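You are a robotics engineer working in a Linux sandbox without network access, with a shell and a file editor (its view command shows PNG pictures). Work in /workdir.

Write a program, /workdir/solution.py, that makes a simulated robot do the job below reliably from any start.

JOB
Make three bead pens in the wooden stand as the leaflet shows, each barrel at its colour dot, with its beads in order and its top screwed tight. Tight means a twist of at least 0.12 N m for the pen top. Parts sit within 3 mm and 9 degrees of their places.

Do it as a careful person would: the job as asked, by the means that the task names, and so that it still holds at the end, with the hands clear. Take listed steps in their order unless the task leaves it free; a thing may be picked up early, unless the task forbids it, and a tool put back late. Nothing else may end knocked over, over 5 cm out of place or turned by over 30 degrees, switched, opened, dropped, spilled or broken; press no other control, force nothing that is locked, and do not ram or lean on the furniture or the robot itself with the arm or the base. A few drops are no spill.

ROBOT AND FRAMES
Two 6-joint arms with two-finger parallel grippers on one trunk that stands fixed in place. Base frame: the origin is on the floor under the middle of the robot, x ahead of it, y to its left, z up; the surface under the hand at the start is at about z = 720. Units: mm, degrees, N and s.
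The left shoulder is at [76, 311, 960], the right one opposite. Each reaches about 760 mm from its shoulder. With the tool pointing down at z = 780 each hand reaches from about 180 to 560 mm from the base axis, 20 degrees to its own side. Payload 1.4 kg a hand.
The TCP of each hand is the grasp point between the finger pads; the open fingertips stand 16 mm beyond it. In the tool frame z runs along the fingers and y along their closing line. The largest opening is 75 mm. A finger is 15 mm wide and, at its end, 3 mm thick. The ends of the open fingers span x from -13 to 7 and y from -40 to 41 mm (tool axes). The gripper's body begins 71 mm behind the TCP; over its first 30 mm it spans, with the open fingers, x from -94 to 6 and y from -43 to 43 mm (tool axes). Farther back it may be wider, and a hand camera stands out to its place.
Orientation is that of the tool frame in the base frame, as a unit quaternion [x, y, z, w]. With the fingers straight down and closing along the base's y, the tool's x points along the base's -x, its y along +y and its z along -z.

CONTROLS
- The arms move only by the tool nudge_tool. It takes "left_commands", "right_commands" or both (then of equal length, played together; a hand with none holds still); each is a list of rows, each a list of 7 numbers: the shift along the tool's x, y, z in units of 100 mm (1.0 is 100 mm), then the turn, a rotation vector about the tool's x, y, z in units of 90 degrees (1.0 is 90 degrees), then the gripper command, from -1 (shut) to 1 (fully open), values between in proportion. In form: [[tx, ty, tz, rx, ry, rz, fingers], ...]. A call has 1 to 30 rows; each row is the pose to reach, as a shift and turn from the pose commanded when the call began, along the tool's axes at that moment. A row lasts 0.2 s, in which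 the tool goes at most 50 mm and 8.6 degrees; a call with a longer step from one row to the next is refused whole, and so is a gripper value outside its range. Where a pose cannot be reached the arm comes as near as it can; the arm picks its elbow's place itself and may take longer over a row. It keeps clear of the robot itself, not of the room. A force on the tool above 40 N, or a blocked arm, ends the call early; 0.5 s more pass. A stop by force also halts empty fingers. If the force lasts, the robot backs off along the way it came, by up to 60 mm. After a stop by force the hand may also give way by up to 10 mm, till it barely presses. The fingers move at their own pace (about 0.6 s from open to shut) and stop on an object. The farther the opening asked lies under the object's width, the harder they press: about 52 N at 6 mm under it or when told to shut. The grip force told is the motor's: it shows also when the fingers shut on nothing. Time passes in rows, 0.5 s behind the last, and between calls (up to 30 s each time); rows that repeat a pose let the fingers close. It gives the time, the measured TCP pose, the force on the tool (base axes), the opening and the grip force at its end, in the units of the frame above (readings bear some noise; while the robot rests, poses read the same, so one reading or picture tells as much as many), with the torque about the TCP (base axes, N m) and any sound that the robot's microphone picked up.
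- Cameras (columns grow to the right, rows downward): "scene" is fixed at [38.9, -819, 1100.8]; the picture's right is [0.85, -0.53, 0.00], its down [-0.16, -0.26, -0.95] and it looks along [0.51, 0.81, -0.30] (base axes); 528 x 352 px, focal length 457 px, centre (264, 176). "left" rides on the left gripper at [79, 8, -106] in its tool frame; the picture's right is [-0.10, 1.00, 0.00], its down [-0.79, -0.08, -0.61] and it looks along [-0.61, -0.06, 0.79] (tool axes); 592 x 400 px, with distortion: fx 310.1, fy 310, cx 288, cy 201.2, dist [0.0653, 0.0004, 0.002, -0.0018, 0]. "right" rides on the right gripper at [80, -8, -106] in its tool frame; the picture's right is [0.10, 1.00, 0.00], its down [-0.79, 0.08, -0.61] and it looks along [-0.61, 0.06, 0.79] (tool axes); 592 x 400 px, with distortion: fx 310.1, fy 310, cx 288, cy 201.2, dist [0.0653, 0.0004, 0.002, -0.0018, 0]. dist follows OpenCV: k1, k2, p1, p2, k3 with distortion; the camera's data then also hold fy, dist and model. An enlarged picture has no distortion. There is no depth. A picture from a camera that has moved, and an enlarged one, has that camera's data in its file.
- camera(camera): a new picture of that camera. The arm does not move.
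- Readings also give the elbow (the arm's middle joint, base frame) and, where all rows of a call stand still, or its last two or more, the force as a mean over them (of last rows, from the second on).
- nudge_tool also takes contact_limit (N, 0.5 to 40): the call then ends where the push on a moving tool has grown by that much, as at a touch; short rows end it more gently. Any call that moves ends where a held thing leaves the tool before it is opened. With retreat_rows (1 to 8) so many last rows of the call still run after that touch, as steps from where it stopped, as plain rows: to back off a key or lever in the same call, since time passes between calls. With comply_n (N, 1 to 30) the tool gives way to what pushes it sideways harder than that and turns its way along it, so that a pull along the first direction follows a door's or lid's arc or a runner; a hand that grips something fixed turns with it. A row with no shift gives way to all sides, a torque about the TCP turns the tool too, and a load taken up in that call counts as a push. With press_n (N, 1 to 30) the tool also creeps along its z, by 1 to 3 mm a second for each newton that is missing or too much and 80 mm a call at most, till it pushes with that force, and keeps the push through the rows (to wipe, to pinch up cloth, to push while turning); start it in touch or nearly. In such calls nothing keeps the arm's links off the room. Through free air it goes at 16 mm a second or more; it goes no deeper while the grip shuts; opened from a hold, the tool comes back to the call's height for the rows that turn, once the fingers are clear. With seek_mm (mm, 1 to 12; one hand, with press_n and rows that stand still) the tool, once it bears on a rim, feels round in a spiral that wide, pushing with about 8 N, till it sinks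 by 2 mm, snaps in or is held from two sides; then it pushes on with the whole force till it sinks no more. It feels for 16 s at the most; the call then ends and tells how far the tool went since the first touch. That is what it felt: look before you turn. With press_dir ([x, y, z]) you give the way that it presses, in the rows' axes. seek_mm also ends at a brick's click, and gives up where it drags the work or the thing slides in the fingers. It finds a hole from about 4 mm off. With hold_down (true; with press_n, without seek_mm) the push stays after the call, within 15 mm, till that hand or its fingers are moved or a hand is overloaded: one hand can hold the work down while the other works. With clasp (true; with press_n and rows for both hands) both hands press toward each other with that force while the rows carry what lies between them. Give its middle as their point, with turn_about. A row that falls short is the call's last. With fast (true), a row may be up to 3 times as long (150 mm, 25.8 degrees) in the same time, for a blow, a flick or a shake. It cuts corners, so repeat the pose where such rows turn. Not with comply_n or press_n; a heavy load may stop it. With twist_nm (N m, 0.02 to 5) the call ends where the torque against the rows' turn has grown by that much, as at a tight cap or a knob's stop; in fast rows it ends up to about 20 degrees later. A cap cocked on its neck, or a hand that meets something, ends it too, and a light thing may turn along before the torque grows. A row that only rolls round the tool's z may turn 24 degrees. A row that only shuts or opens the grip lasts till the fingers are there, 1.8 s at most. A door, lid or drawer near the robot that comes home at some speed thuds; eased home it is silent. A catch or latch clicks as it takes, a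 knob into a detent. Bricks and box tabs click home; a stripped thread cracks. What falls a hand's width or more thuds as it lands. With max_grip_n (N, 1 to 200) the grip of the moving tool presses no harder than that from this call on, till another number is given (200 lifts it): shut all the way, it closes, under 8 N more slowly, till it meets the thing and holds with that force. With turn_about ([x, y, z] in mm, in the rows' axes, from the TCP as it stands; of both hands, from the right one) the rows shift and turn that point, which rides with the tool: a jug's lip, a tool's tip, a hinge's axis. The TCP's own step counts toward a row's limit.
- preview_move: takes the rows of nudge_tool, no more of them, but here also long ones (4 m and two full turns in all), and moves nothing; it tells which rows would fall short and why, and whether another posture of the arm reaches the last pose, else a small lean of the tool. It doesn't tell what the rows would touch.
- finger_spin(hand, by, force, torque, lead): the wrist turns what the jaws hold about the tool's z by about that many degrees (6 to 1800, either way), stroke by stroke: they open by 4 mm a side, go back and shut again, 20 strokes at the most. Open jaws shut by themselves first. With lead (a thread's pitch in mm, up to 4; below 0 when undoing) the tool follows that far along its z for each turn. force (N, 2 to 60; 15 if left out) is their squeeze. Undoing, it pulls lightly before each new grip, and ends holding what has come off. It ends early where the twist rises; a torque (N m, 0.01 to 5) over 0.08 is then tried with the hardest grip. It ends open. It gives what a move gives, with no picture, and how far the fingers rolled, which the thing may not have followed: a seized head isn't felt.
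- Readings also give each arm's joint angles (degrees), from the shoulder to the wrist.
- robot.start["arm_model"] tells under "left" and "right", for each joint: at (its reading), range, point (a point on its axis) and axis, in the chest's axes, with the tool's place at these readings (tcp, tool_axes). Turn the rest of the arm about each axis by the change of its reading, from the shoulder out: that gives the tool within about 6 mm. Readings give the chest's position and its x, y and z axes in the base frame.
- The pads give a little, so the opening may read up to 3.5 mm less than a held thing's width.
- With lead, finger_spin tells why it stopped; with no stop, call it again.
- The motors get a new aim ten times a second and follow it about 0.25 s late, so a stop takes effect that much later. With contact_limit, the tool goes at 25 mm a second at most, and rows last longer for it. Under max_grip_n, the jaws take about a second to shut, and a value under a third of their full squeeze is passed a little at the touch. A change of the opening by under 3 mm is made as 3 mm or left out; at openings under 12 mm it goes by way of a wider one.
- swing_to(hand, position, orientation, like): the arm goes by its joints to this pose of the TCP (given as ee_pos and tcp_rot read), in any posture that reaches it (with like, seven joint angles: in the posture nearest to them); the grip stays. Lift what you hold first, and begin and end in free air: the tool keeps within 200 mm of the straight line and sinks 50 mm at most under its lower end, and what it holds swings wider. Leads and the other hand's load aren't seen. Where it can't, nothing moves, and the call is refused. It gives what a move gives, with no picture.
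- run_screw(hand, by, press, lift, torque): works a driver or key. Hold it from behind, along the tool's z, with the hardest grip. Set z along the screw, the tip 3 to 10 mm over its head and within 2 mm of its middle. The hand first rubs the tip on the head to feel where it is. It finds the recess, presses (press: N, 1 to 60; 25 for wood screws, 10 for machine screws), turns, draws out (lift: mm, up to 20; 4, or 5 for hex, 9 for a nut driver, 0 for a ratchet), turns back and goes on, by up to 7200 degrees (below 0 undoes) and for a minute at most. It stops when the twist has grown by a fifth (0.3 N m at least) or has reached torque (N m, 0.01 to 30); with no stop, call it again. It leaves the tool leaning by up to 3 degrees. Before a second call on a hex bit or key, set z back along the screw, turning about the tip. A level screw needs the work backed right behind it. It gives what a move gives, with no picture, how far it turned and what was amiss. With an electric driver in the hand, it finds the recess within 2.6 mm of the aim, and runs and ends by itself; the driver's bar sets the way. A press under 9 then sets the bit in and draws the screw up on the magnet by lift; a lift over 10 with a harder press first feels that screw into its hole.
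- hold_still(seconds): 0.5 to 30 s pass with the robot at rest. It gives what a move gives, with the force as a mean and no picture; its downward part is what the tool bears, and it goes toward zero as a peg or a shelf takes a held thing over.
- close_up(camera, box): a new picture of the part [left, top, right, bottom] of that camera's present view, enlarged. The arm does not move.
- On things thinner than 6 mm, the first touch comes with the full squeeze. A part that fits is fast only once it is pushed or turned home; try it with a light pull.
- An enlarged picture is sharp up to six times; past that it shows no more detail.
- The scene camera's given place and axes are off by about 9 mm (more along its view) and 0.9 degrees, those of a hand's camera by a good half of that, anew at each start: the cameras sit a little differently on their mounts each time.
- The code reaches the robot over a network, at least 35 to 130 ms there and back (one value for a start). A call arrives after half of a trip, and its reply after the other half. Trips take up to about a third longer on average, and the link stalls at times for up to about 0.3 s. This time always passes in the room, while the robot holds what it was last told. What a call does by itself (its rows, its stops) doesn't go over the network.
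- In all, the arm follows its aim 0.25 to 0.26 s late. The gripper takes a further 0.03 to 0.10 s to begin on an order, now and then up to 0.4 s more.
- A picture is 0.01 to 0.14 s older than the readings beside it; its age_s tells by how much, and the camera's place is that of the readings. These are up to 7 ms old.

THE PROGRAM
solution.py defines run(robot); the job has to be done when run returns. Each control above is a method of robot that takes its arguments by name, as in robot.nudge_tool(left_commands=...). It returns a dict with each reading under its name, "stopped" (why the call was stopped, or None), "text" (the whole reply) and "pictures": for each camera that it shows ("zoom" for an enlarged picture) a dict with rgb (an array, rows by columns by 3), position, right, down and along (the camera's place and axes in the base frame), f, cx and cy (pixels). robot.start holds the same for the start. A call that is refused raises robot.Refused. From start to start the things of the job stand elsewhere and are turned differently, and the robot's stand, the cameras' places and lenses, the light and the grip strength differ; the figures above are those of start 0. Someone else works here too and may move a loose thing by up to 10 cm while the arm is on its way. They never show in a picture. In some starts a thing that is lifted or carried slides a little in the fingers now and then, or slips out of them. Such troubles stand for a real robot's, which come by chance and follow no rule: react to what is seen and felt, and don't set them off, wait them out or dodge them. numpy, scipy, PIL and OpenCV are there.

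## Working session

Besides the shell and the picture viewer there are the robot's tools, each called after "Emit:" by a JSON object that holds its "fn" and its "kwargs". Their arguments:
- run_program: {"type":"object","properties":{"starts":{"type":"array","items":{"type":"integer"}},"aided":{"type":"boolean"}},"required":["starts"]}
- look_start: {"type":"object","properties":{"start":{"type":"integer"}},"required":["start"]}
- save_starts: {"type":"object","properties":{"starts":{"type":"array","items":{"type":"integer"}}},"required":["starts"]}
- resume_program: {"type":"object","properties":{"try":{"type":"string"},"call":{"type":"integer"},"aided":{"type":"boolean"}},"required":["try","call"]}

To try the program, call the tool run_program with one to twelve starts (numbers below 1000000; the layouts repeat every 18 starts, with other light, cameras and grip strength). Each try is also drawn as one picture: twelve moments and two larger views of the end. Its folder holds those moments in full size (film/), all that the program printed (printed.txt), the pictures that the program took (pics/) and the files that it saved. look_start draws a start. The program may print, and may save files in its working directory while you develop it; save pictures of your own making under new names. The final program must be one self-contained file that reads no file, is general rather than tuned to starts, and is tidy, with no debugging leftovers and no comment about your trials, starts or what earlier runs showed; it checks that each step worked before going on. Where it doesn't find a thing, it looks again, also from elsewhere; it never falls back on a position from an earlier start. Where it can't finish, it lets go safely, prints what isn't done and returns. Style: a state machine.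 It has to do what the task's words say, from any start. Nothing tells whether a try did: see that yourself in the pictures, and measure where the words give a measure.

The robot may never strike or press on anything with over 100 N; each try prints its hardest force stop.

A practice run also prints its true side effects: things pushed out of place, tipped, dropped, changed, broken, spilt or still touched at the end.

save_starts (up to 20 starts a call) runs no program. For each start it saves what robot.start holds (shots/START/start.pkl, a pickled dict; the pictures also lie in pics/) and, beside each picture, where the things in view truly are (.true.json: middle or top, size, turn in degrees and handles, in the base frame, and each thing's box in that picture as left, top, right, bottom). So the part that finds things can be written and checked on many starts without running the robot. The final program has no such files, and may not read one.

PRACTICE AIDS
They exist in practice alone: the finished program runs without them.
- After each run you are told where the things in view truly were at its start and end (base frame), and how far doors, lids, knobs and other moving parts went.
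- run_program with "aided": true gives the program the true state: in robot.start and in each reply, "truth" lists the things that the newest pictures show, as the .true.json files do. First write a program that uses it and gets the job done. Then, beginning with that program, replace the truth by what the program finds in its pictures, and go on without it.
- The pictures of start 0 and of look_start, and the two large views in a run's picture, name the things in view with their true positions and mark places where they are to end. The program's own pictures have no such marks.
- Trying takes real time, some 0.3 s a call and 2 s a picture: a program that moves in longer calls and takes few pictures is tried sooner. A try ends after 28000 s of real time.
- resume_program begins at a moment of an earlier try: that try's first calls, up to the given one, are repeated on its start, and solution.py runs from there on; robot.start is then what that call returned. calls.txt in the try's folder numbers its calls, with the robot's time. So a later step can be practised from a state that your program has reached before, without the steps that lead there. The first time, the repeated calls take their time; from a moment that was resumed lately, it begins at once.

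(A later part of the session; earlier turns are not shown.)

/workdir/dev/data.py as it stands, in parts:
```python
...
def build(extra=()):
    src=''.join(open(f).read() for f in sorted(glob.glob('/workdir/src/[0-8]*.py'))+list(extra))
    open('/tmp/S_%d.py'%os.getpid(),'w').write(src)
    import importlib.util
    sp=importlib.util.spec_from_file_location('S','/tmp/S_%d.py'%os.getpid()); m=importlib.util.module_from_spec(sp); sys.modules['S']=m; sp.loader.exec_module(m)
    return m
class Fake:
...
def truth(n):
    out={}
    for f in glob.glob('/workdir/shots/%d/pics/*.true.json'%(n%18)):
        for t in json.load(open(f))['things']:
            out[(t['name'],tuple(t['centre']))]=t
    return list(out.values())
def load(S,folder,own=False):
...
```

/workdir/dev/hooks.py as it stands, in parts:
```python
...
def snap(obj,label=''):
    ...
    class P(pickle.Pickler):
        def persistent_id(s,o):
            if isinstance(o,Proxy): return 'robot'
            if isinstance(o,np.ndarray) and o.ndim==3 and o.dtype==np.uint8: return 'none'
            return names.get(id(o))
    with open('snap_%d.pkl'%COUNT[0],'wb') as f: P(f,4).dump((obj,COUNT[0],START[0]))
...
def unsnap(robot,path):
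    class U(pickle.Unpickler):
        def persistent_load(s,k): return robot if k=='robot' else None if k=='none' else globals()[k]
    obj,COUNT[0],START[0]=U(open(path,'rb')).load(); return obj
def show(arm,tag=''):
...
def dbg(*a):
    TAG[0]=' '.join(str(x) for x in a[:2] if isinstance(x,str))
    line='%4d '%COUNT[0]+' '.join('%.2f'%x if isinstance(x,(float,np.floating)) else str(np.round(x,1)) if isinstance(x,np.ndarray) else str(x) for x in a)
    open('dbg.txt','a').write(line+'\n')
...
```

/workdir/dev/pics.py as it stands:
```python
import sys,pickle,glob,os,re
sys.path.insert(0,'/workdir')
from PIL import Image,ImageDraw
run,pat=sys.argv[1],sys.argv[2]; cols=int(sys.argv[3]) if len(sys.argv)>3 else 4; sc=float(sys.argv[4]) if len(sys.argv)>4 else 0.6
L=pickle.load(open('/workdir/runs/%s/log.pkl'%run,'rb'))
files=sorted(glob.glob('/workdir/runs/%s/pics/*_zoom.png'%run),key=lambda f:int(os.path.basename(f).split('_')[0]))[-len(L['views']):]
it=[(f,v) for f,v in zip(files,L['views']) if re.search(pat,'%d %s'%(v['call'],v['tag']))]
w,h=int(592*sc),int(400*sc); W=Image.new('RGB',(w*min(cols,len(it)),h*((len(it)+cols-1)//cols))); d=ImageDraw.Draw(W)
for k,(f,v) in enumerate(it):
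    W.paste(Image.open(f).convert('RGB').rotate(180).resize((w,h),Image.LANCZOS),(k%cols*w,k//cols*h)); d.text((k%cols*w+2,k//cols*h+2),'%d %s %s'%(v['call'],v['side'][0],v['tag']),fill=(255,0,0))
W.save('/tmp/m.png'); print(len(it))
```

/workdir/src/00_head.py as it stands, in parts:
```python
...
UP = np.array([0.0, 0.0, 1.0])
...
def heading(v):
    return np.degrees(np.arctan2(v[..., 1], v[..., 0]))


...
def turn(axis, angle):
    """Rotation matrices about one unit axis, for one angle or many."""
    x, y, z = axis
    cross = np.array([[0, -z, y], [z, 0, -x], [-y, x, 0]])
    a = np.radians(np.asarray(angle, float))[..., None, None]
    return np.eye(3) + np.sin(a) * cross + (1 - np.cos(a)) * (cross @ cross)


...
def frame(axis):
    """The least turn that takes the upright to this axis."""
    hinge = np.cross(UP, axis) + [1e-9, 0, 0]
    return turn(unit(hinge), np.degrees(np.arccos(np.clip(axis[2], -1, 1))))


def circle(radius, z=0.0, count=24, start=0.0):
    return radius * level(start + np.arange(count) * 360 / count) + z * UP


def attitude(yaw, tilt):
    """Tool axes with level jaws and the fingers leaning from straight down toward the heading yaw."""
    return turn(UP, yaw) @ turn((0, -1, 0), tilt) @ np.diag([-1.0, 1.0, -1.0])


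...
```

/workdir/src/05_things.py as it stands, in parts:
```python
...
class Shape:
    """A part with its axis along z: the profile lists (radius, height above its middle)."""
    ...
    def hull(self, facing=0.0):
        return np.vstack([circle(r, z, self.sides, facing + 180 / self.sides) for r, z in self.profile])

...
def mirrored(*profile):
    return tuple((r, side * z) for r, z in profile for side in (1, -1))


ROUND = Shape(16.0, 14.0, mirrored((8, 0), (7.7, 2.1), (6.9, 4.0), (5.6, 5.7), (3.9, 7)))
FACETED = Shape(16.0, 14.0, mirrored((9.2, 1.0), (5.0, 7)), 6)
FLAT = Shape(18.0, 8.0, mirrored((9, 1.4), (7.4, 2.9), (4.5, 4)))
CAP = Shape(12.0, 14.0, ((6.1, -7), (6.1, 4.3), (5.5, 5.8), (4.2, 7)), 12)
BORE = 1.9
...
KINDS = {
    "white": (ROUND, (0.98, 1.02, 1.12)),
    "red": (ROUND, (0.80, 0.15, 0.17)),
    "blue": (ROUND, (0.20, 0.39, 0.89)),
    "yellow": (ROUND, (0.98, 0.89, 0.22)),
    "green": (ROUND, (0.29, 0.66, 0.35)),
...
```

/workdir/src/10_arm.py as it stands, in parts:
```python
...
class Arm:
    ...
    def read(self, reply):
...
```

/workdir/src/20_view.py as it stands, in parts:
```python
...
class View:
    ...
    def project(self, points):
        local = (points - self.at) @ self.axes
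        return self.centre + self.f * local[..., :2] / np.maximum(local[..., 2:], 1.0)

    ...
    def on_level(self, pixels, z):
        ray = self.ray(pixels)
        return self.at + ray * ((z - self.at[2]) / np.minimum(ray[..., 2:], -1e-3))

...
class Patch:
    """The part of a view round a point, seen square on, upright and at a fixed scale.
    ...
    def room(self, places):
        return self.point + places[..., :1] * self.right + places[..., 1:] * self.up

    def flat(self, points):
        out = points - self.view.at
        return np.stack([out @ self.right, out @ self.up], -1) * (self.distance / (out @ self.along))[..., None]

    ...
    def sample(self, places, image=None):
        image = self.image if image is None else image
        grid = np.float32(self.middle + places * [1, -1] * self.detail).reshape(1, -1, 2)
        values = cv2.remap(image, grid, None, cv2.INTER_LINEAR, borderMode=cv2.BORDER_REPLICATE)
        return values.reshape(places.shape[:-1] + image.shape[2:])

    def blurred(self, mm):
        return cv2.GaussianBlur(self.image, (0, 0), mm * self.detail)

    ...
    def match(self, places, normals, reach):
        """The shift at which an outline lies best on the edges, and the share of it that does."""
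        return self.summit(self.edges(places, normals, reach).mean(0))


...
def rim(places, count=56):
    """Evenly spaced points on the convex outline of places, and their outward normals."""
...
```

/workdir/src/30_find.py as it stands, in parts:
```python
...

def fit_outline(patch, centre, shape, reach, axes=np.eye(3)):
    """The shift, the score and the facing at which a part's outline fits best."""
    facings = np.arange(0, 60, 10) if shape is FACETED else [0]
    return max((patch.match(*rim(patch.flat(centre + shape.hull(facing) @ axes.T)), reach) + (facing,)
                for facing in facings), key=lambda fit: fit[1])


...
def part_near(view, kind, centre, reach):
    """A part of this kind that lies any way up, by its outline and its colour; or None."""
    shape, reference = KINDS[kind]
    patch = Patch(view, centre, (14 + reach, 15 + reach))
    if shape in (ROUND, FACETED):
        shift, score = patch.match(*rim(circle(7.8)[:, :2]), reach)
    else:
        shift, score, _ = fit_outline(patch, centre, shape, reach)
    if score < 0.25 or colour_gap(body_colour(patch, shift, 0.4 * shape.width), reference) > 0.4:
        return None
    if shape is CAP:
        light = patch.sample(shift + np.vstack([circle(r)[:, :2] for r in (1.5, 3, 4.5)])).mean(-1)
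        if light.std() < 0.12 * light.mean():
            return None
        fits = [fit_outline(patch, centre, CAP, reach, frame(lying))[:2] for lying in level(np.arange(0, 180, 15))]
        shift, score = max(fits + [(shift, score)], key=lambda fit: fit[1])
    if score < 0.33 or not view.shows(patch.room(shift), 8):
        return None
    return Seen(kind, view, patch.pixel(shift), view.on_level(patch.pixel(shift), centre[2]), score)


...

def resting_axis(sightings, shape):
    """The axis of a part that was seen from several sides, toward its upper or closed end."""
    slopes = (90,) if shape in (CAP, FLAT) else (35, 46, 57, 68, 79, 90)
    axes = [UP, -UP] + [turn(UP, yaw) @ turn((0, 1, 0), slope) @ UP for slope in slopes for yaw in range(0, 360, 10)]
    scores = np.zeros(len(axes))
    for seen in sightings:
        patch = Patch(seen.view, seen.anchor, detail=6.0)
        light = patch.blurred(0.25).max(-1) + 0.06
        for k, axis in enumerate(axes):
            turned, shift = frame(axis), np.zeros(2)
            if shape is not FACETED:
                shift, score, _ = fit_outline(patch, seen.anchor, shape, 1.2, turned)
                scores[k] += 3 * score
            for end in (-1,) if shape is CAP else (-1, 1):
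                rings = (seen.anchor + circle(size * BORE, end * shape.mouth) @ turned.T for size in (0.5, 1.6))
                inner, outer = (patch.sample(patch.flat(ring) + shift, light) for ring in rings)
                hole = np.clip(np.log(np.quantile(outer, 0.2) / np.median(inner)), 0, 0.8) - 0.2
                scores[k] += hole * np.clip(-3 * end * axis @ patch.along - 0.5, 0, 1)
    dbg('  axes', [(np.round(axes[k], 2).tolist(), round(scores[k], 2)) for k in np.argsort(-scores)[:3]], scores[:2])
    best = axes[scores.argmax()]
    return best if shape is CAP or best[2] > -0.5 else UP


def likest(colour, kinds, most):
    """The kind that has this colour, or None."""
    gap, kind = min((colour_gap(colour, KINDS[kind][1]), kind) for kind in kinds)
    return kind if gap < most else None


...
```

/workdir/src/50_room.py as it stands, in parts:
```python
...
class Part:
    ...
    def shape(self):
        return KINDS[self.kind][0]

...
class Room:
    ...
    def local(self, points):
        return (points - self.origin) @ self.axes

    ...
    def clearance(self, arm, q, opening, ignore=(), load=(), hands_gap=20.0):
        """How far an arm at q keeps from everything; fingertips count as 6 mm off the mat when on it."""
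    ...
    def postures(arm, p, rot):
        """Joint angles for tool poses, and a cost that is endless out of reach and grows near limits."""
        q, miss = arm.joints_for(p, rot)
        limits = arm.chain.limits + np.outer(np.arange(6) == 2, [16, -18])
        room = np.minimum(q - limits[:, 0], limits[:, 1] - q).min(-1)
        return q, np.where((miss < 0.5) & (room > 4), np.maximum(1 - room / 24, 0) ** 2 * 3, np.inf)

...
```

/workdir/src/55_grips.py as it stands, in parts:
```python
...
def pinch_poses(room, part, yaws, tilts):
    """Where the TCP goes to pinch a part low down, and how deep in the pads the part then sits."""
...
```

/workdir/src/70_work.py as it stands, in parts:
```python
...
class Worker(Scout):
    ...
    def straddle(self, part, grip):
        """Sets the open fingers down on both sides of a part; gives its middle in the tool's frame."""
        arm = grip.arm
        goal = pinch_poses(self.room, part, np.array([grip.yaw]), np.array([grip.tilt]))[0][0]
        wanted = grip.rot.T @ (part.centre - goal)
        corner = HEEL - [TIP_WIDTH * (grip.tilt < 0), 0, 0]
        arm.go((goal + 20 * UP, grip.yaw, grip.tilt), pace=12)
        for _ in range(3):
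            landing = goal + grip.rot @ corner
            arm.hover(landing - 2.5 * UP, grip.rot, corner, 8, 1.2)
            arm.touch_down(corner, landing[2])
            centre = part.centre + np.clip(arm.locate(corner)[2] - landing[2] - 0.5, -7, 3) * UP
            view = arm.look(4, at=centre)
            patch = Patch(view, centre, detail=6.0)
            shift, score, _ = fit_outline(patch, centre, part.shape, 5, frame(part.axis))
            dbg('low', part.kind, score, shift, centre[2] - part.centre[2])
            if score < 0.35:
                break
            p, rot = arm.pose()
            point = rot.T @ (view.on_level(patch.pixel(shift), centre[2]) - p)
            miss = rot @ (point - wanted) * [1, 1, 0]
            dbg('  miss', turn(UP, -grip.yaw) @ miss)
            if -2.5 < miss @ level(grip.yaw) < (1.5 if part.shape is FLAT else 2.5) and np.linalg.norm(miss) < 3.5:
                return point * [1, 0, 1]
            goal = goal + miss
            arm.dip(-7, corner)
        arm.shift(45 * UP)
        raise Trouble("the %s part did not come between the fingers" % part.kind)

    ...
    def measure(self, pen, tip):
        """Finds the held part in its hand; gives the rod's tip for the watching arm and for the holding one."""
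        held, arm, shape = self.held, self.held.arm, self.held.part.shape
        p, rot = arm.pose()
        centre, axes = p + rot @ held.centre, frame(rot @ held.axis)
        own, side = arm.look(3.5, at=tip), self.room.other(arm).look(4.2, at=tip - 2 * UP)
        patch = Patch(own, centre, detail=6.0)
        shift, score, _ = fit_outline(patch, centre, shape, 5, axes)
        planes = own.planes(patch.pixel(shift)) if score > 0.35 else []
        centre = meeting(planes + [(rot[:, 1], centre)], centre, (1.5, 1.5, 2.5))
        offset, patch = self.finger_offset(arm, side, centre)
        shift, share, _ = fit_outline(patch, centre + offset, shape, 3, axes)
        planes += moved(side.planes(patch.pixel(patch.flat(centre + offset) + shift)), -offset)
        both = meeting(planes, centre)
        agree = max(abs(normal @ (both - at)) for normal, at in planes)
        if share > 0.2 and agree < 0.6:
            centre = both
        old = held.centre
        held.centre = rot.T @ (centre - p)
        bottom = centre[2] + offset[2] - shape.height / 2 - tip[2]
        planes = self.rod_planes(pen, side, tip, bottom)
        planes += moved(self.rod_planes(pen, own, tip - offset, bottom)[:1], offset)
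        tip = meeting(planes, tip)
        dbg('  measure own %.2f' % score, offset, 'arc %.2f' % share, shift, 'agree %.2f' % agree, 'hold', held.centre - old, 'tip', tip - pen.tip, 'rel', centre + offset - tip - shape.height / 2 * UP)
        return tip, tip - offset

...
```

```bash
cd /workdir && for n in 20 21 24 27 34; do echo "== $n"; cut -c1-220 runs/034_start$n/dbg.txt | head -70; done
```

```text
== 20
  56 study upright red red 0.84
  59 study pink [ 239.  -283.3  727. ] 0.50
  61 study pink [ 240.1 -280.3  727. ] 0.54
  63 study pink [ 242.8 -279.   727. ] 0.54
  63   height 3.35 [ 242.6 -279.   723.3]
  63   axes [([0.75, 0.63, 0.19], np.float64(0.0)), ([0.97, -0.17, 0.19], np.float64(0.0)), ([0.92, -0.34, 0.19], np.float64(0.0))] [-0.6 -0.6]
  65 study top [292.5 -16.5 733. ] 0.55
  67 study top [292.7 -17.3 733. ] 0.56
  69 study top [293.5 -16.7 733. ] 0.42
  69   height 3.52 [293.5 -15.1 729.5]
  69   axes [([0.0, 0.0, 1.0], np.float64(5.02)), ([-0.0, -0.0, -1.0], np.float64(4.47)), ([-0.0, -1.0, 0.0], np.float64(3.61))] [5.  4.5]
  72 study top [237.3  83.8 727. ] 0.61
  74 study top [239.2  80.9 727. ] 0.58
  76 study top [239.2  80.9 727. ] 0.60
  76   height 7.46 [239.3  80.8 727.5]
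  76   axes [([-0.98, -0.17, 0.0], np.float64(5.88)), ([-1.0, 0.0, 0.0], np.float64(5.51)), ([0.98, 0.17, 0.0], np.float64(5.41))] [3.8 3.1]
  79 study top [267.7 -60.2 733. ] 0.54
  81 study top [267.7 -59.4 733. ] 0.63
  83 study top [269.5 -59.9 733. ] 0.49
  83   height 4.54 [268.8 -58.4 730.5]
  83   axes [([0.0, 0.0, 1.0], np.float64(5.37)), ([-0.0, -0.0, -1.0], np.float64(4.65)), ([-0.0, -1.0, 0.0], np.float64(3.67))] [5.4 4.6]
  83 surveyed [407.5 -39.4   0. ] [('pink', array([0.98, 0.  , 0.19])), ('top', array([-0.98, -0.17,  0.  ]))] ['bla', 'blu', 'gol', 'gol', 'gre', 'pin', 'pur', 'red', 'tea', 'top', 'top', 'top', 'whi', 'whi', 'yel']
  83 move pink [ 241.6 -278.7  727.1] ('right', np.float64(0.0), np.int64(-25), np.float64(50.0), np.float64(4.22640363154788))
  85 confirm by outline pink 0.42
  85 confirm pink 0.42 [ 0.2 -0.7  0. ]
  91 low pink 0.56 [-2.  -1.8] 3.00
  91   miss [-13.6   0.3   0. ]
  97 low pink 0.45 [-5.  -2.8] 0.47
  97   miss [4.  4.6 0. ]
 104 low pink 0.41 [-4.  -3.7] 0.85
 104   miss [-1.9 -1.5  0. ]
 105 grip 17.60 21.60
 107 set down [341.5 -41.4 726. ] -2.45 50.00 [0. 0. 1.] [5.5 0.  4.6]
 112   down [-4.4 -6.9 -0.9] [-2.5 -0.5  5.9] 17.60
 117 study upright pink pink 0.70
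 117 now [342.6 -49.  733. ] [0. 0. 1.]
 117 move top [239.   80.5 727.7] None
== 21
  54 study blue [ 327.  -329.9  733. ] 0.42
  56 study blue [ 325.7 -327.6  733. ] 0.46
  58 study blue [ 326.2 -332.6  733. ] 0.48
  58   height 1.78 [ 328.3 -329.1  727.8]
  60 study blue [ 164.2 -231.1  727. ] 0.85
  62 study top [ 286.2 -171.7  733. ] 0.58
  64 study top [ 286.8 -171.1  733. ] 0.59
  66 study top [ 287.8 -170.2  733. ] 0.62
  66   height 6.69 [ 287.2 -170.7  732.7]
  66   axes [([0.0, 0.0, 1.0], np.float64(5.74)), ([-0.0, -0.0, -1.0], np.float64(4.97)), ([-0.17, -0.98, 0.0], np.float64(3.55))] [5.7 5. ]
  69 study top [269.3  39.2 733. ] 0.53
  71 study top [269.8  38.6 733. ] 0.58
  73 study top [269.4  38.4 733. ] 0.59
  73   height 4.73 [270.8  37.8 730.7]
  73   axes [([0.0, 0.0, 1.0], np.float64(5.94)), ([-0.0, -0.0, -1.0], np.float64(5.12)), ([0.77, -0.64, 0.0], np.float64(3.49))] [5.9 5.1]
  76 study top [ 373.2 -269.6  733. ] 0.42
  78 study top [ 374.7 -268.9  733. ] 0.45
  80 study top [ 374.7 -274.7  733. ] 0.41
  80   height 16.90 [ 368.8 -276.6  742.9]
  80   axes [([-1.0, 0.0, 0.0], np.float64(3.14)), ([1.0, 0.0, 0.0], np.float64(3.01)), ([0.98, 0.17, 0.0], np.float64(2.98))] [2.4 1.9]
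  80 surveyed [359.8 -49.9   0. ] [('top', array([-1.,  0.,  0.]))] ['bla', 'gol', 'gol', 'gre', 'pin', 'pur', 'red', 'tea', 'top', 'top', 'top', 'whi', 'whi', 'whi', 'yel']
  80 move top [ 374.7 -274.7  733. ] ('right', np.float64(-7.016709298534876e-15), np.int64(25), np.int64(25), np.float64(40.82147645915198))
  82 confirm by outline top 0.57
  82 confirm top 0.57 [-5.7 -6.2  0. ]
  88 low top 0.39 [4.2 0.8] -2.40
  88   miss [ 0.8 -5.3  0. ]
  94 low top 0.34 [-0.  -4.3] -2.02
== 24
  54 study green [ 251.  -283.6  727. ] 0.86
  56 study green [ 251.7 -282.5  727. ] 0.89
  58 study green [ 252.8 -283.3  727. ] 0.87
  58   height 1.95 [ 253.6 -282.1  721.9]
  60 study green [ 368.1 -270.   733. ] 0.37
  62 study green [ 367.2 -263.8  733. ] 0.44
  64 study green [ 369.5 -268.4  733. ] 0.42
  64   height -0.69 [ 371.1 -264.5  725.3]
  67 study top [345.6   8.3 733. ] 0.56
  69 study top [347.2   7.9 733. ] 0.57
  71 study top [346.1   7.  733. ] 0.55
  71   height 6.66 [346.7   7.3 732.7]
  71   axes [([0.0, 0.0, 1.0], np.float64(5.45)), ([-0.0, -0.0, -1.0], np.float64(4.74)), ([0.77, -0.64, 0.0], np.float64(3.71))] [5.5 4.7]
  73 study top [330.7 123.3 733. ] 0.51
  75 study top [332.7 122.5 733. ] 0.51
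  77 study top [333.3 121.4 733. ] 0.56
  77   height 5.76 [333.3 122.  731.8]
  77   axes [([0.0, 0.0, 1.0], np.float64(5.58)), ([-0.0, -0.0, -1.0], np.float64(4.97)), ([0.94, -0.34, 0.0], np.float64(3.53))] [5.6 5. ]
  79 study top [327.4  95.  733. ] 0.49
  81 study top [328.5  94.4 733. ] 0.51
  83 study top [328.3  93.3 733. ] 0.54
  83   height 5.17 [329.1  93.6 731.2]
  83   axes [([0.0, 0.0, 1.0], np.float64(5.21)), ([-0.0, -0.0, -1.0], np.float64(4.55)), ([0.87, -0.5, 0.0], np.float64(3.38))] [5.2 4.5]
  83 surveyed [422.3  54.9   0. ] [] ['bla', 'blu', 'gol', 'gol', 'pin', 'pur', 'red', 'tea', 'top', 'top', 'top', 'whi', 'whi', 'yel']
== 27
  55 study top [337.7 149.7 727. ] 0.63
  57 study top [336.5 147.4 727. ] 0.63
  59 study top [336.9 147.7 727. ] 0.60
  59   height 10.48 [335.5 147.3 730.5]
  59   axes [([-1.0, 0.0, 0.0], np.float64(5.97)), ([1.0, 0.0, 0.0], np.float64(5.41)), ([-0.98, -0.17, 0.0], np.float64(5.15))] [4.  3.4]
  61 study top [417.1  78.9 733. ] 0.57
  63 study top [417.1  76.5 733. ] 0.57
  65 study top [417.8  76.6 733. ] 0.56
  65   height 8.50 [417.1  76.3 734.5]
  65   axes [([0.0, 0.0, 1.0], np.float64(5.52)), ([-0.0, -0.0, -1.0], np.float64(4.97)), ([0.87, -0.5, 0.0], np.float64(3.65))] [5.5 5. ]
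  67 study top [338.8  68.  727. ] 0.62
  69 study top [338.2  63.6 727. ] 0.63
  71 study top [338.7  64.8 727. ] 0.53
  71   height 9.88 [337.4  64.5 729.9]
  71   axes [([0.0, 0.0, 1.0], np.float64(5.8)), ([-0.0, -0.0, -1.0], np.float64(4.86)), ([-1.0, 0.0, 0.0], np.float64(3.86))] [5.8 4.9]
  71 surveyed [504.4 101.2   0. ] [('top', array([-1.,  0.,  0.]))] ['bla', 'blu', 'gol', 'gol', 'gre', 'pin', 'pur', 'red', 'tea', 'top', 'top', 'top', 'whi', 'whi', 'yel']
  71 move top [335.6 147.7 728.5] ('right', np.float64(-7.016709298534876e-15), np.int64(60), np.float64(-20.0), np.float64(7.13600682394903))
  75 confirm by outline top 0.57
  75 confirm top 0.57 [-3.6  3.4  0. ]
  84 low top 0.67 [ 0.1 -0.3] -0.25
  84   miss [-5419.8  -255.6     0. ]
== 34
  55 study green [ 431.6 -419.4  733. ] 0.39
  57 study green [ 431.1 -422.5  733. ] 0.42
  59 study green [ 440.3 -425.4  733. ] 0.46
  59   height -5.80 [ 441.9 -423.1  720.2]
  61 study upright green green 0.80
  63 study top [ 414.3 -209.7  733. ] 0.55
  65 study top [ 413.7 -211.1  733. ] 0.49
  67 study top [ 414.3 -206.8  733. ] 0.54
  67   height 8.94 [ 413.2 -209.4  734.9]
  67   axes [([0.0, 0.0, 1.0], np.float64(5.16)), ([-0.0, -0.0, -1.0], np.float64(4.64)), ([-0.87, -0.5, 0.0], np.float64(3.32))] [5.2 4.6]
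  69 study top [330.3 -75.5 727. ] 0.69
  71 study top [330.5 -73.7 727. ] 0.54
  73 study top [332.  -73.3 727. ] 0.58
  73   height 6.85 [330.9 -74.  726.8]
  73   axes [([-0.98, -0.17, 0.0], np.float64(5.18)), ([-0.94, -0.34, 0.0], np.float64(5.06)), ([0.94, 0.34, 0.0], np.float64(4.91))] [3.6 3.1]
  75 study top [ 366.3 -123.8  733. ] 0.54
  77 study top [ 364.5 -122.   733. ] 0.58
  79 study top [ 366.3 -121.3  733. ] 0.51
  79   height 7.19 [ 365.5 -121.9  733.2]
  79   axes [([0.0, 0.0, 1.0], np.float64(5.48)), ([-0.0, -0.0, -1.0], np.float64(4.88)), ([0.94, -0.34, 0.0], np.float64(3.7))] [5.5 4.9]
  79 surveyed [ 499.1 -106.7    0. ] [('top', array([-0.98, -0.17,  0.  ]))] ['bla', 'blu', 'gol', 'gol', 'gre', 'pin', 'pur', 'red', 'tea', 'top', 'top', 'top', 'whi', 'whi', 'yel']
  79 move top [330.  -73.9 726.9] ('left', np.float64(10.000000000000005), np.int64(60), np.float64(-20.0), np.float64(7.418981051861133))
  83 confirm by outline top 0.68
  83 confirm top 0.68 [ 1.1 -4.1  0. ]
  92 low top 0.67 [0.8 3.8] -4.95
  92   miss [1875.9 -114.2    0. ]
 114 low top 0.00 [-5.  5.] 3.00
```

```bash
cd /workdir && python3 - <<'E'
import sys; sys.path.insert(0,'dev')
from data import *
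for n in range(18):
    T=truth(n)
    seen={}
    for t in T: seen[(t['name'],tuple(np.round(np.array(t['centre'])/5)))]=t
    T=list(seen.values())
    b=[t['centre'] for t in T if 'barrel' in t['name']]
    st=np.mean(b,0)-[80,-270,0]
    print(n,np.round(st[:2]),'tops',[(np.round(t['centre']).astype(int).tolist(),round(t['tilt'])) for t in T if 'top' in t['name']],'tilted',[(t['name'],np.round(t['centre']).astype(int).tolist(),round(t['tilt'])) for t in T if 'bead' in t['name'] and t['tilt']>10], 'nbeads',sum('bead' in t['name'] for t in T))
print(json.dumps(T[0]))
E
```

```text
0 [515. -50.] tops [([435, 0, 733], 0)] tilted [] nbeads 12
1 [415. -50.] tops [([324, -15, 733], 0), ([264, -56, 733], 0)] tilted [] nbeads 11
2 [415. -50.] tops [([248, 78, 726], 90), ([301, -23, 733], 0)] tilted [('faceted bead', [239, -282, 728], 129)] nbeads 11
3 [365. -50.] tops [([275, 39, 733], 0), ([214, -42, 733], 0), ([293, -171, 733], 0)] tilted [] nbeads 10
4 [415.  50.] tops [([266, 175, 733], 0)] tilted [] nbeads 12
5 [415.   0.] tops [([247, 125, 727], 0)] tilted [] nbeads 12
6 [415.  50.] tops [([325, 120, 733], 0)] tilted [('round bead', [238, -286, 727], 76)] nbeads 12
7 [415.   0.] tops [([267, 91, 733], 0), ([258, 23, 733], 0), ([304, -106, 733], 0)] tilted [] nbeads 10
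8 [415. 100.] tops [([296, 191, 733], 0)] tilted [] nbeads 12
9 [515. 100.] tops [([346, 147, 726], 86)] tilted [] nbeads 12
10 [515. 100.] tops [([393, 193, 733], 0)] tilted [] nbeads 12
11 [365.  50.] tops [([289, 127, 733], 0), ([227, 108, 733], 0), ([276, 6, 733], 0)] tilted [] nbeads 10
12 [515.   0.] tops [([342, 124, 727], 0)] tilted [] nbeads 12
13 [365. 100.] tops [([198, 186, 727], 0), ([292, 149, 733], 0)] tilted [] nbeads 11
14 [465. -50.] tops [([318, 46, 733], 0)] tilted [] nbeads 12
15 [565.  50.] tops [([421, 86, 733], 0)] tilted [] nbeads 12
16 [ 515. -100.] tops [([345, -73, 726], 90)] tilted [] nbeads 12
17 [465.  50.] tops [([294, 81, 727], 0)] tilted [] nbeads 12
{"name": "pen barrel", "centre": [545.0, -270.0, 796.0], "size": [10.0, 10.0, 140.0], "yaw": -90.0, "tilt": 0, "foot_top_z": [726.0, 866.0]}
```

```bash
cd /workdir && python3 dev/pics.py 034_start21 study 4 0.55 && cp /tmp/m.png /tmp/m1.png && python3 dev/pics.py 034_start20 'study|reach_for|straddle' 5 0.5 && cp /tmp/m.png /tmp/m2.png
```

```text
13
18
```

View /tmp/m1.png

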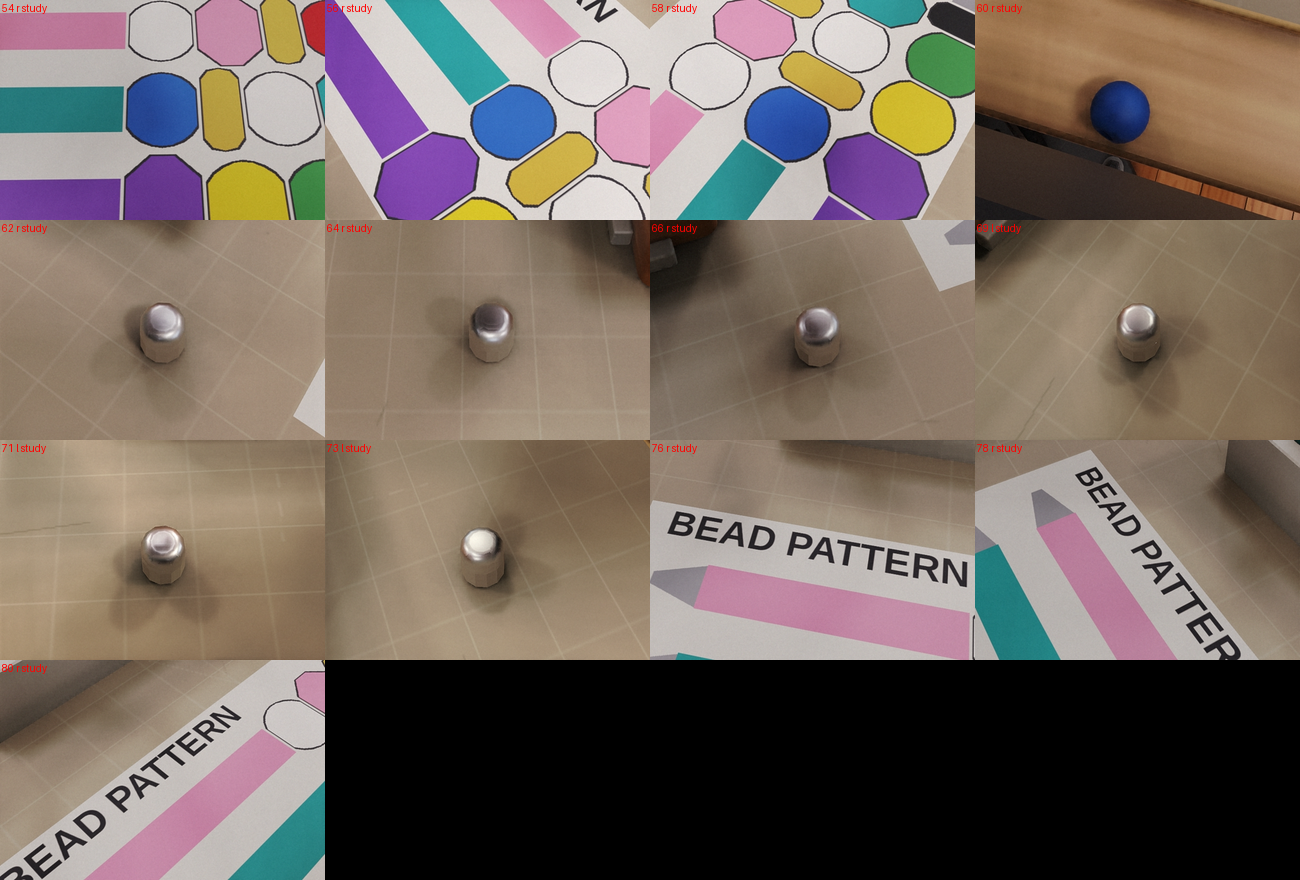

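View /tmp/m2.png

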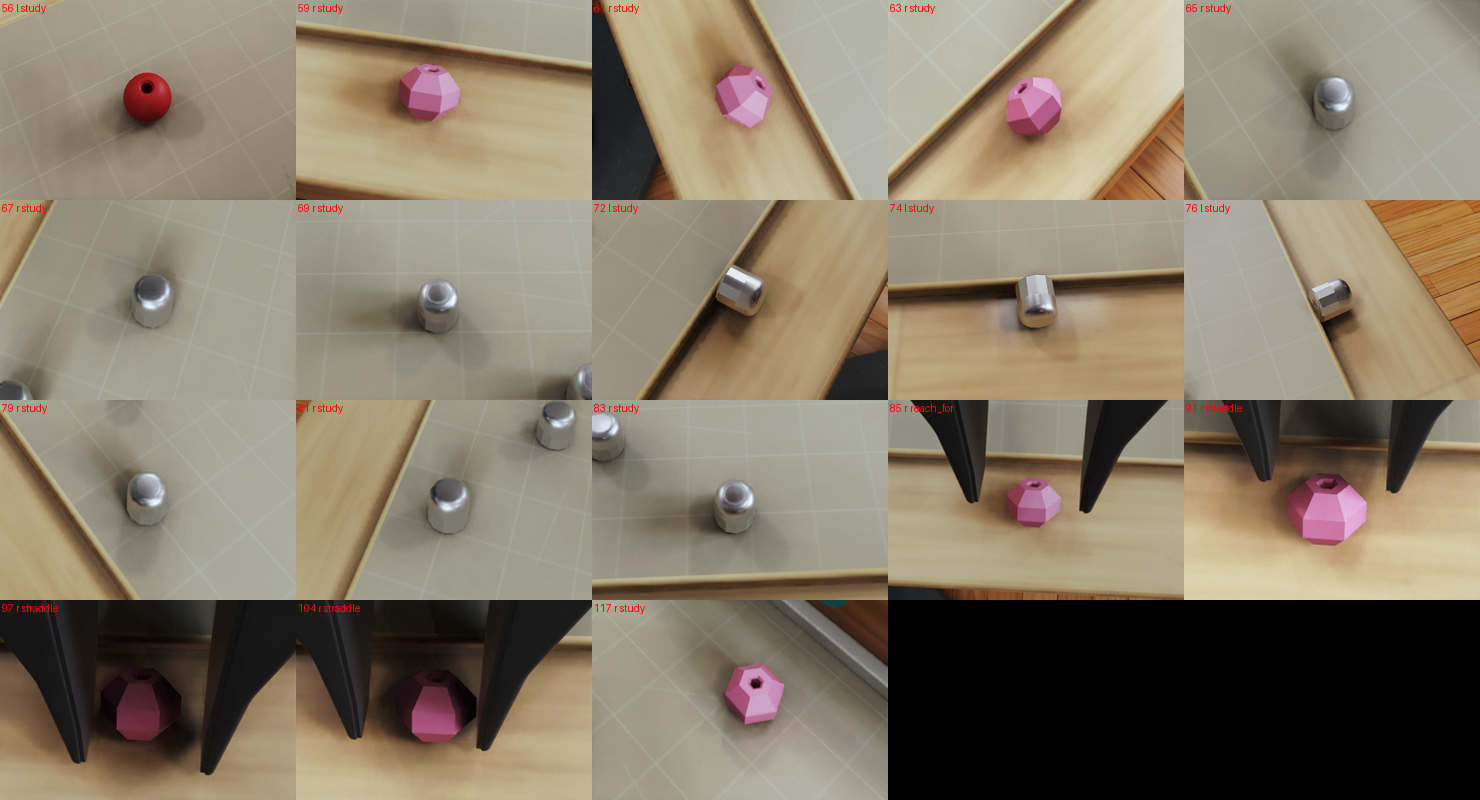

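```bash
cd /workdir && cat > dev/s1.py <<'E'
import sys,time,re; sys.path.insert(0,'/workdir/dev')
from data import *
S=build(); S.dbg=lambda *a:None
np.set_printoptions(precision=2,suppress=True,linewidth=200)
def studies(n):
    L,arms,views=load(S,'/workdir/runs/034_start%d'%n,own=True)
    by={v.meta['call']:v for v in views}; out=[]; cur=[]
    for l in open('/workdir/runs/034_start%d/dbg.txt'%n):
        m=re.match(r'\s*(\d+) study (\w+) \[(.*)\] ([\d.]+)',l)
        if m:
            v=by[int(m[1])]; v.arm.white=v.meta['white']; at=np.array(m[3].split(),float)
            if cur and (cur[0].kind!=m[2] or np.linalg.norm(cur[0].anchor[:2]-at[:2])>25): out.append(cur); cur=[]
            seen=S.part_near(v,m[2],v.on_level(v.project(at),733),9)
            if seen: cur.append(seen)
    return out+[cur]
if __name__=='__main__':
    st=[s for s in studies(20) if s[0].kind=='pink'][0]
    for z1,r2 in ((1.0,5),(1.8,5),(2.3,5),(2.3,4.4),(2.8,4.4),(2.3,3.8),(2.8,5)):
      for r1 in (8.6,9.2):
        sh=S.Shape(16,14,S.mirrored((r1,z1),(r2,7)),6); res=[]
        P=[S.Patch(s.view,s.anchor,detail=6.0) for s in st]
        for slope in (0,45,51,57,90):
            for yaw in range(0,360,10):
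                ax=S.turn(S.UP,yaw)@S.turn((0,1,0),slope)@S.UP
                sc=[p.match(*S.rim(p.flat(s.anchor+sh.hull(yaw)@S.frame(ax).T)),1.5)[1] for p,s in zip(P,st)]
                res.append((round(np.mean(sc),2),slope,yaw))
        print(r1,z1,r2,sorted(res)[::-1][:4])
E
python3 dev/s1.py
```

```text
8.6 1.0 5 [(np.float32(0.56), 57, 0), (np.float32(0.55), 51, 0), (np.float32(0.53), 45, 0), (np.float32(0.52), 57, 180)]
9.2 1.0 5 [(np.float32(0.63), 57, 0), (np.float32(0.63), 51, 0), (np.float32(0.63), 45, 0), (np.float32(0.59), 57, 180)]
8.6 1.8 5 [(np.float32(0.64), 57, 0), (np.float32(0.64), 51, 0), (np.float32(0.61), 45, 0), (np.float32(0.57), 90, 180)]
9.2 1.8 5 [(np.float32(0.72), 51, 0), (np.float32(0.71), 57, 0), (np.float32(0.71), 45, 0), (np.float32(0.63), 90, 180)]
8.6 2.3 5 [(np.float32(0.7), 45, 0), (np.float32(0.69), 51, 0), (np.float32(0.68), 57, 0), (np.float32(0.6), 90, 180)]
9.2 2.3 5 [(np.float32(0.76), 51, 0), (np.float32(0.74), 57, 0), (np.float32(0.74), 45, 0), (np.float32(0.63), 90, 180)]
8.6 2.3 4.4 [(np.float32(0.68), 57, 0), (np.float32(0.67), 51, 0), (np.float32(0.64), 45, 0), (np.float32(0.6), 90, 180)]
9.2 2.3 4.4 [(np.float32(0.75), 57, 0), (np.float32(0.75), 51, 0), (np.float32(0.71), 45, 0), (np.float32(0.63), 90, 180)]
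8.6 2.8 4.4 [(np.float32(0.71), 57, 0), (np.float32(0.7), 51, 0), (np.float32(0.67), 45, 0), (np.float32(0.6), 90, 180)]
9.2 2.8 4.4 [(np.float32(0.72), 51, 0), (np.float32(0.71), 57, 0), (np.float32(0.67), 45, 0), (np.float32(0.6), 90, 180)]
8.6 2.3 3.8 [(np.float32(0.58), 51, 0), (np.float32(0.57), 57, 0), (np.float32(0.56), 45, 0), (np.float32(0.55), 90, 180)]
9.2 2.3 3.8 [(np.float32(0.65), 51, 0), (np.float32(0.64), 57, 0), (np.float32(0.63), 45, 0), (np.float32(0.59), 90, 180)]
8.6 2.8 5 [(np.float32(0.72), 51, 0), (np.float32(0.7), 45, 0), (np.float32(0.69), 57, 0), (np.float32(0.59), 90, 180)]
9.2 2.8 5 [(np.float32(0.71), 51, 0), (np.float32(0.68), 57, 0), (np.float32(0.68), 45, 0), (np.float32(0.59), 90, 180)]
```

```bash
cd /workdir && python3 - <<'E'
import re
p='src/05_things.py'; s=open(p).read()
s=s.replace("mirrored((9.2, 1.0), (5.0, 7)), 6)","mirrored((9.2, 2.3), (4.8, 7)), 6)")
open(p,'w').write(s)
p='src/30_find.py'; s=open(p).read()
a=s.index('def resting_axis'); b=s.index('def likest')
s=s[:a]+'''def resting_axis(sightings, shape):
    """The axis of a part in close views, toward its upper or closed end, and how well its outline then fits."""
    slopes = {ROUND: (35, 46, 57, 68, 79, 90), FACETED: (51, 90)}.get(shape, (90,))
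    axes = [UP, -UP] + [turn(UP, yaw) @ turn((0, 1, 0), slope) @ UP for slope in slopes for yaw in range(0, 360, 10)]
    outlines, holes = np.zeros((2, len(axes)))
    for seen in sightings:
        patch = Patch(seen.view, seen.anchor, detail=6.0)
        light = patch.blurred(0.25).max(-1) + 0.06
        for k, axis in enumerate(axes):
            shift, score, _ = fit_outline(patch, seen.anchor, shape, 1.5, axis)
            outlines[k] += score / len(sightings)
            for end in (-1,) if shape is CAP else (-1, 1):
                rings = (seen.anchor + circle(size * BORE, end * shape.mouth) @ frame(axis).T for size in (0.5, 1.6))
                inner, outer = (patch.sample(patch.flat(ring) + shift, light) for ring in rings)
                hole = np.clip(np.log(np.quantile(outer, 0.2) / np.median(inner)), 0, 0.8) - 0.2
                holes[k] += hole * np.clip(-3 * end * axis @ patch.along - 0.5, 0, 1) / len(sightings)
    best = np.argmax(outlines + holes / (1 if shape is ROUND else 3))
    dbg('  axis', np.round(axes[best], 2).tolist(), outlines[best], holes[best], outlines[:2])
    return axes[best] if shape is CAP or axes[best][2] > -0.5 else UP, outlines[best]


'''+s[b:]
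s=s.replace('''def fit_outline(patch, centre, shape, reach, axes=np.eye(3)):
    """The shift, the score and the facing at which a part's outline fits best."""
    facings = np.arange(0, 60, 10) if shape is FACETED else [0]
    return max((patch.match(*rim(patch.flat(centre + shape.hull(facing) @ axes.T)), reach) + (facing,)
                for facing in facings), key=lambda fit: fit[1])''','''def fit_outline(patch, centre, shape, reach, axis=UP):
    """The shift, the score and the facing at which a part's outline fits best."""
    facings = np.arange(0, 60, 10) if shape is FACETED and abs(axis[2]) > 0.9 else [heading(axis)]
    return max((patch.match(*rim(patch.flat(centre + shape.hull(facing) @ frame(axis).T)), reach) + (facing,)
                for facing in facings), key=lambda fit: fit[1])''')
s=s.replace("fit_outline(patch, centre, CAP, reach, frame(lying))","fit_outline(patch, centre, CAP, reach, lying)")
open(p,'w').write(s)
p='src/70_work.py'; s=open(p).read()
s=s.replace("fit_outline(patch, centre, part.shape, 5, frame(part.axis))","fit_outline(patch, centre, part.shape, 5, part.axis)")
s=s.replace("centre, axes = p + rot @ held.centre, frame(rot @ held.axis)","centre, axis = p + rot @ held.centre, rot @ held.axis")
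s=s.replace("fit_outline(patch, centre, shape, 5, axes)","fit_outline(patch, centre, shape, 5, axis)").replace("fit_outline(patch, centre + offset, shape, 3, axes)","fit_outline(patch, centre + offset, shape, 3, axis)")
open(p,'w').write(s)
E
grep -n "fit_outline" src/*.py | wc -l
cat > dev/s2.py <<'E'
from s1 import *
for n in (20,21,24,27,34):
    for st in studies(n):
        t=time.time(); sh=S.KINDS[st[0].kind][0]
        ax,sc=S.resting_axis(st,sh)
        print(n,st[0].kind,st[0].anchor,len(st),np.array([s.score for s in st]),ax,'%.2f'%sc,[ '%.2f'%S.resting_axis([s],sh)[1] for s in st],'%.1fs'%(time.time()-t))
E
cd dev && python3 s2.py
```

```text
12
20 pink [ 238.16 -280.75  733.  ] 3 [0.5  0.54 0.54] [0.78 0.   0.63] 0.78 ['0.77', '0.80', '0.77'] 0.6s
20 top [292.74 -17.28 733.  ] 3 [0.55 0.55 0.42] [0. 0. 1.] 0.56 ['0.60', '0.58', '0.50'] 0.3s
20 top [237.74  82.52 733.  ] 3 [0.54 0.58 0.59] [-0.98 -0.17  0.  ] 0.68 ['0.69', '0.67', '0.68'] 0.3s
20 top [267.74 -59.4  733.  ] 3 [0.54 0.63 0.48] [0. 0. 1.] 0.60 ['0.59', '0.65', '0.55'] 0.3s
21 blue [ 325.71 -327.61  733.  ] 3 [0.42 0.46 0.47] [ 0.91 -0.16  0.37] 0.47 ['0.45', '0.50', '0.51'] 1.9s
21 blue [ 163.22 -227.05  733.  ] 1 [0.85] [-0.92  0.34  0.19] 0.86 ['0.86'] 0.7s
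21 top [ 286.75 -171.1   733.  ] 3 [0.58 0.59 0.62] [0. 0. 1.] 0.64 ['0.67', '0.62', '0.63'] 0.3s
21 top [269.82  38.6  733.  ] 3 [0.53 0.58 0.59] [0. 0. 1.] 0.66 ['0.66', '0.69', '0.62'] 0.3s
21 top [ 374.65 -268.9   733.  ] 3 [0.42 0.45 0.4 ] [-1.  0.  0.] 0.36 ['0.43', '0.42', '0.42'] 0.3s
24 green [ 249.81 -282.81  733.  ] 3 [0.86 0.89 0.87] [-0.85 -0.49  0.19] 0.76 ['0.78', '0.77', '0.72'] 2.0s
24 green [ 372.61 -267.06  733.  ] 3 [0.37 0.44 0.41] [0.91 0.16 0.37] 0.43 ['0.42', '0.49', '0.48'] 2.1s
24 top [347.21   7.91 733.  ] 3 [0.56 0.57 0.55] [0. 0. 1.] 0.61 ['0.58', '0.62', '0.62'] 0.3s
24 top [332.79 122.49 733.  ] 3 [0.51 0.5  0.57] [0. 0. 1.] 0.62 ['0.58', '0.64', '0.64'] 0.3s
24 top [328.52  94.4  733.  ] 3 [0.48 0.51 0.54] [0. 0. 1.] 0.58 ['0.57', '0.57', '0.59'] 0.3s
27 top [334.22 148.88 733.  ] 3 [0.63 0.62 0.6 ] [-1.  0.  0.] 0.66 ['0.64', '0.67', '0.66'] 0.3s
27 top [417.11  76.47 733.  ] 3 [0.57 0.58 0.56] [0. 0. 1.] 0.61 ['0.63', '0.62', '0.59'] 0.3s
27 top [336.26  65.57 733.  ] 3 [0.63 0.63 0.52] [0. 0. 1.] 0.64 ['0.68', '0.68', '0.58'] 0.3s
34 green [ 431.09 -422.58  733.  ] 3 [0.39 0.42 0.46] [ 0.91 -0.16  0.37] 0.43 ['0.43', '0.46', '0.48'] 1.8s
34 top [ 413.72 -211.07  733.  ] 3 [0.55 0.49 0.54] [0. 0. 1.] 0.59 ['0.60', '0.56', '0.62'] 0.3s
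34 top [328.43 -75.67 733.  ] 3 [0.68 0.54 0.55] [-0.94 -0.34  0.  ] 0.58 ['0.65', '0.55', '0.56'] 0.3s
34 top [ 365.56 -122.89  733.  ] 3 [0.54 0.58 0.51] [0. 0. 1.] 0.60 ['0.59', '0.63', '0.58'] 0.3s
```

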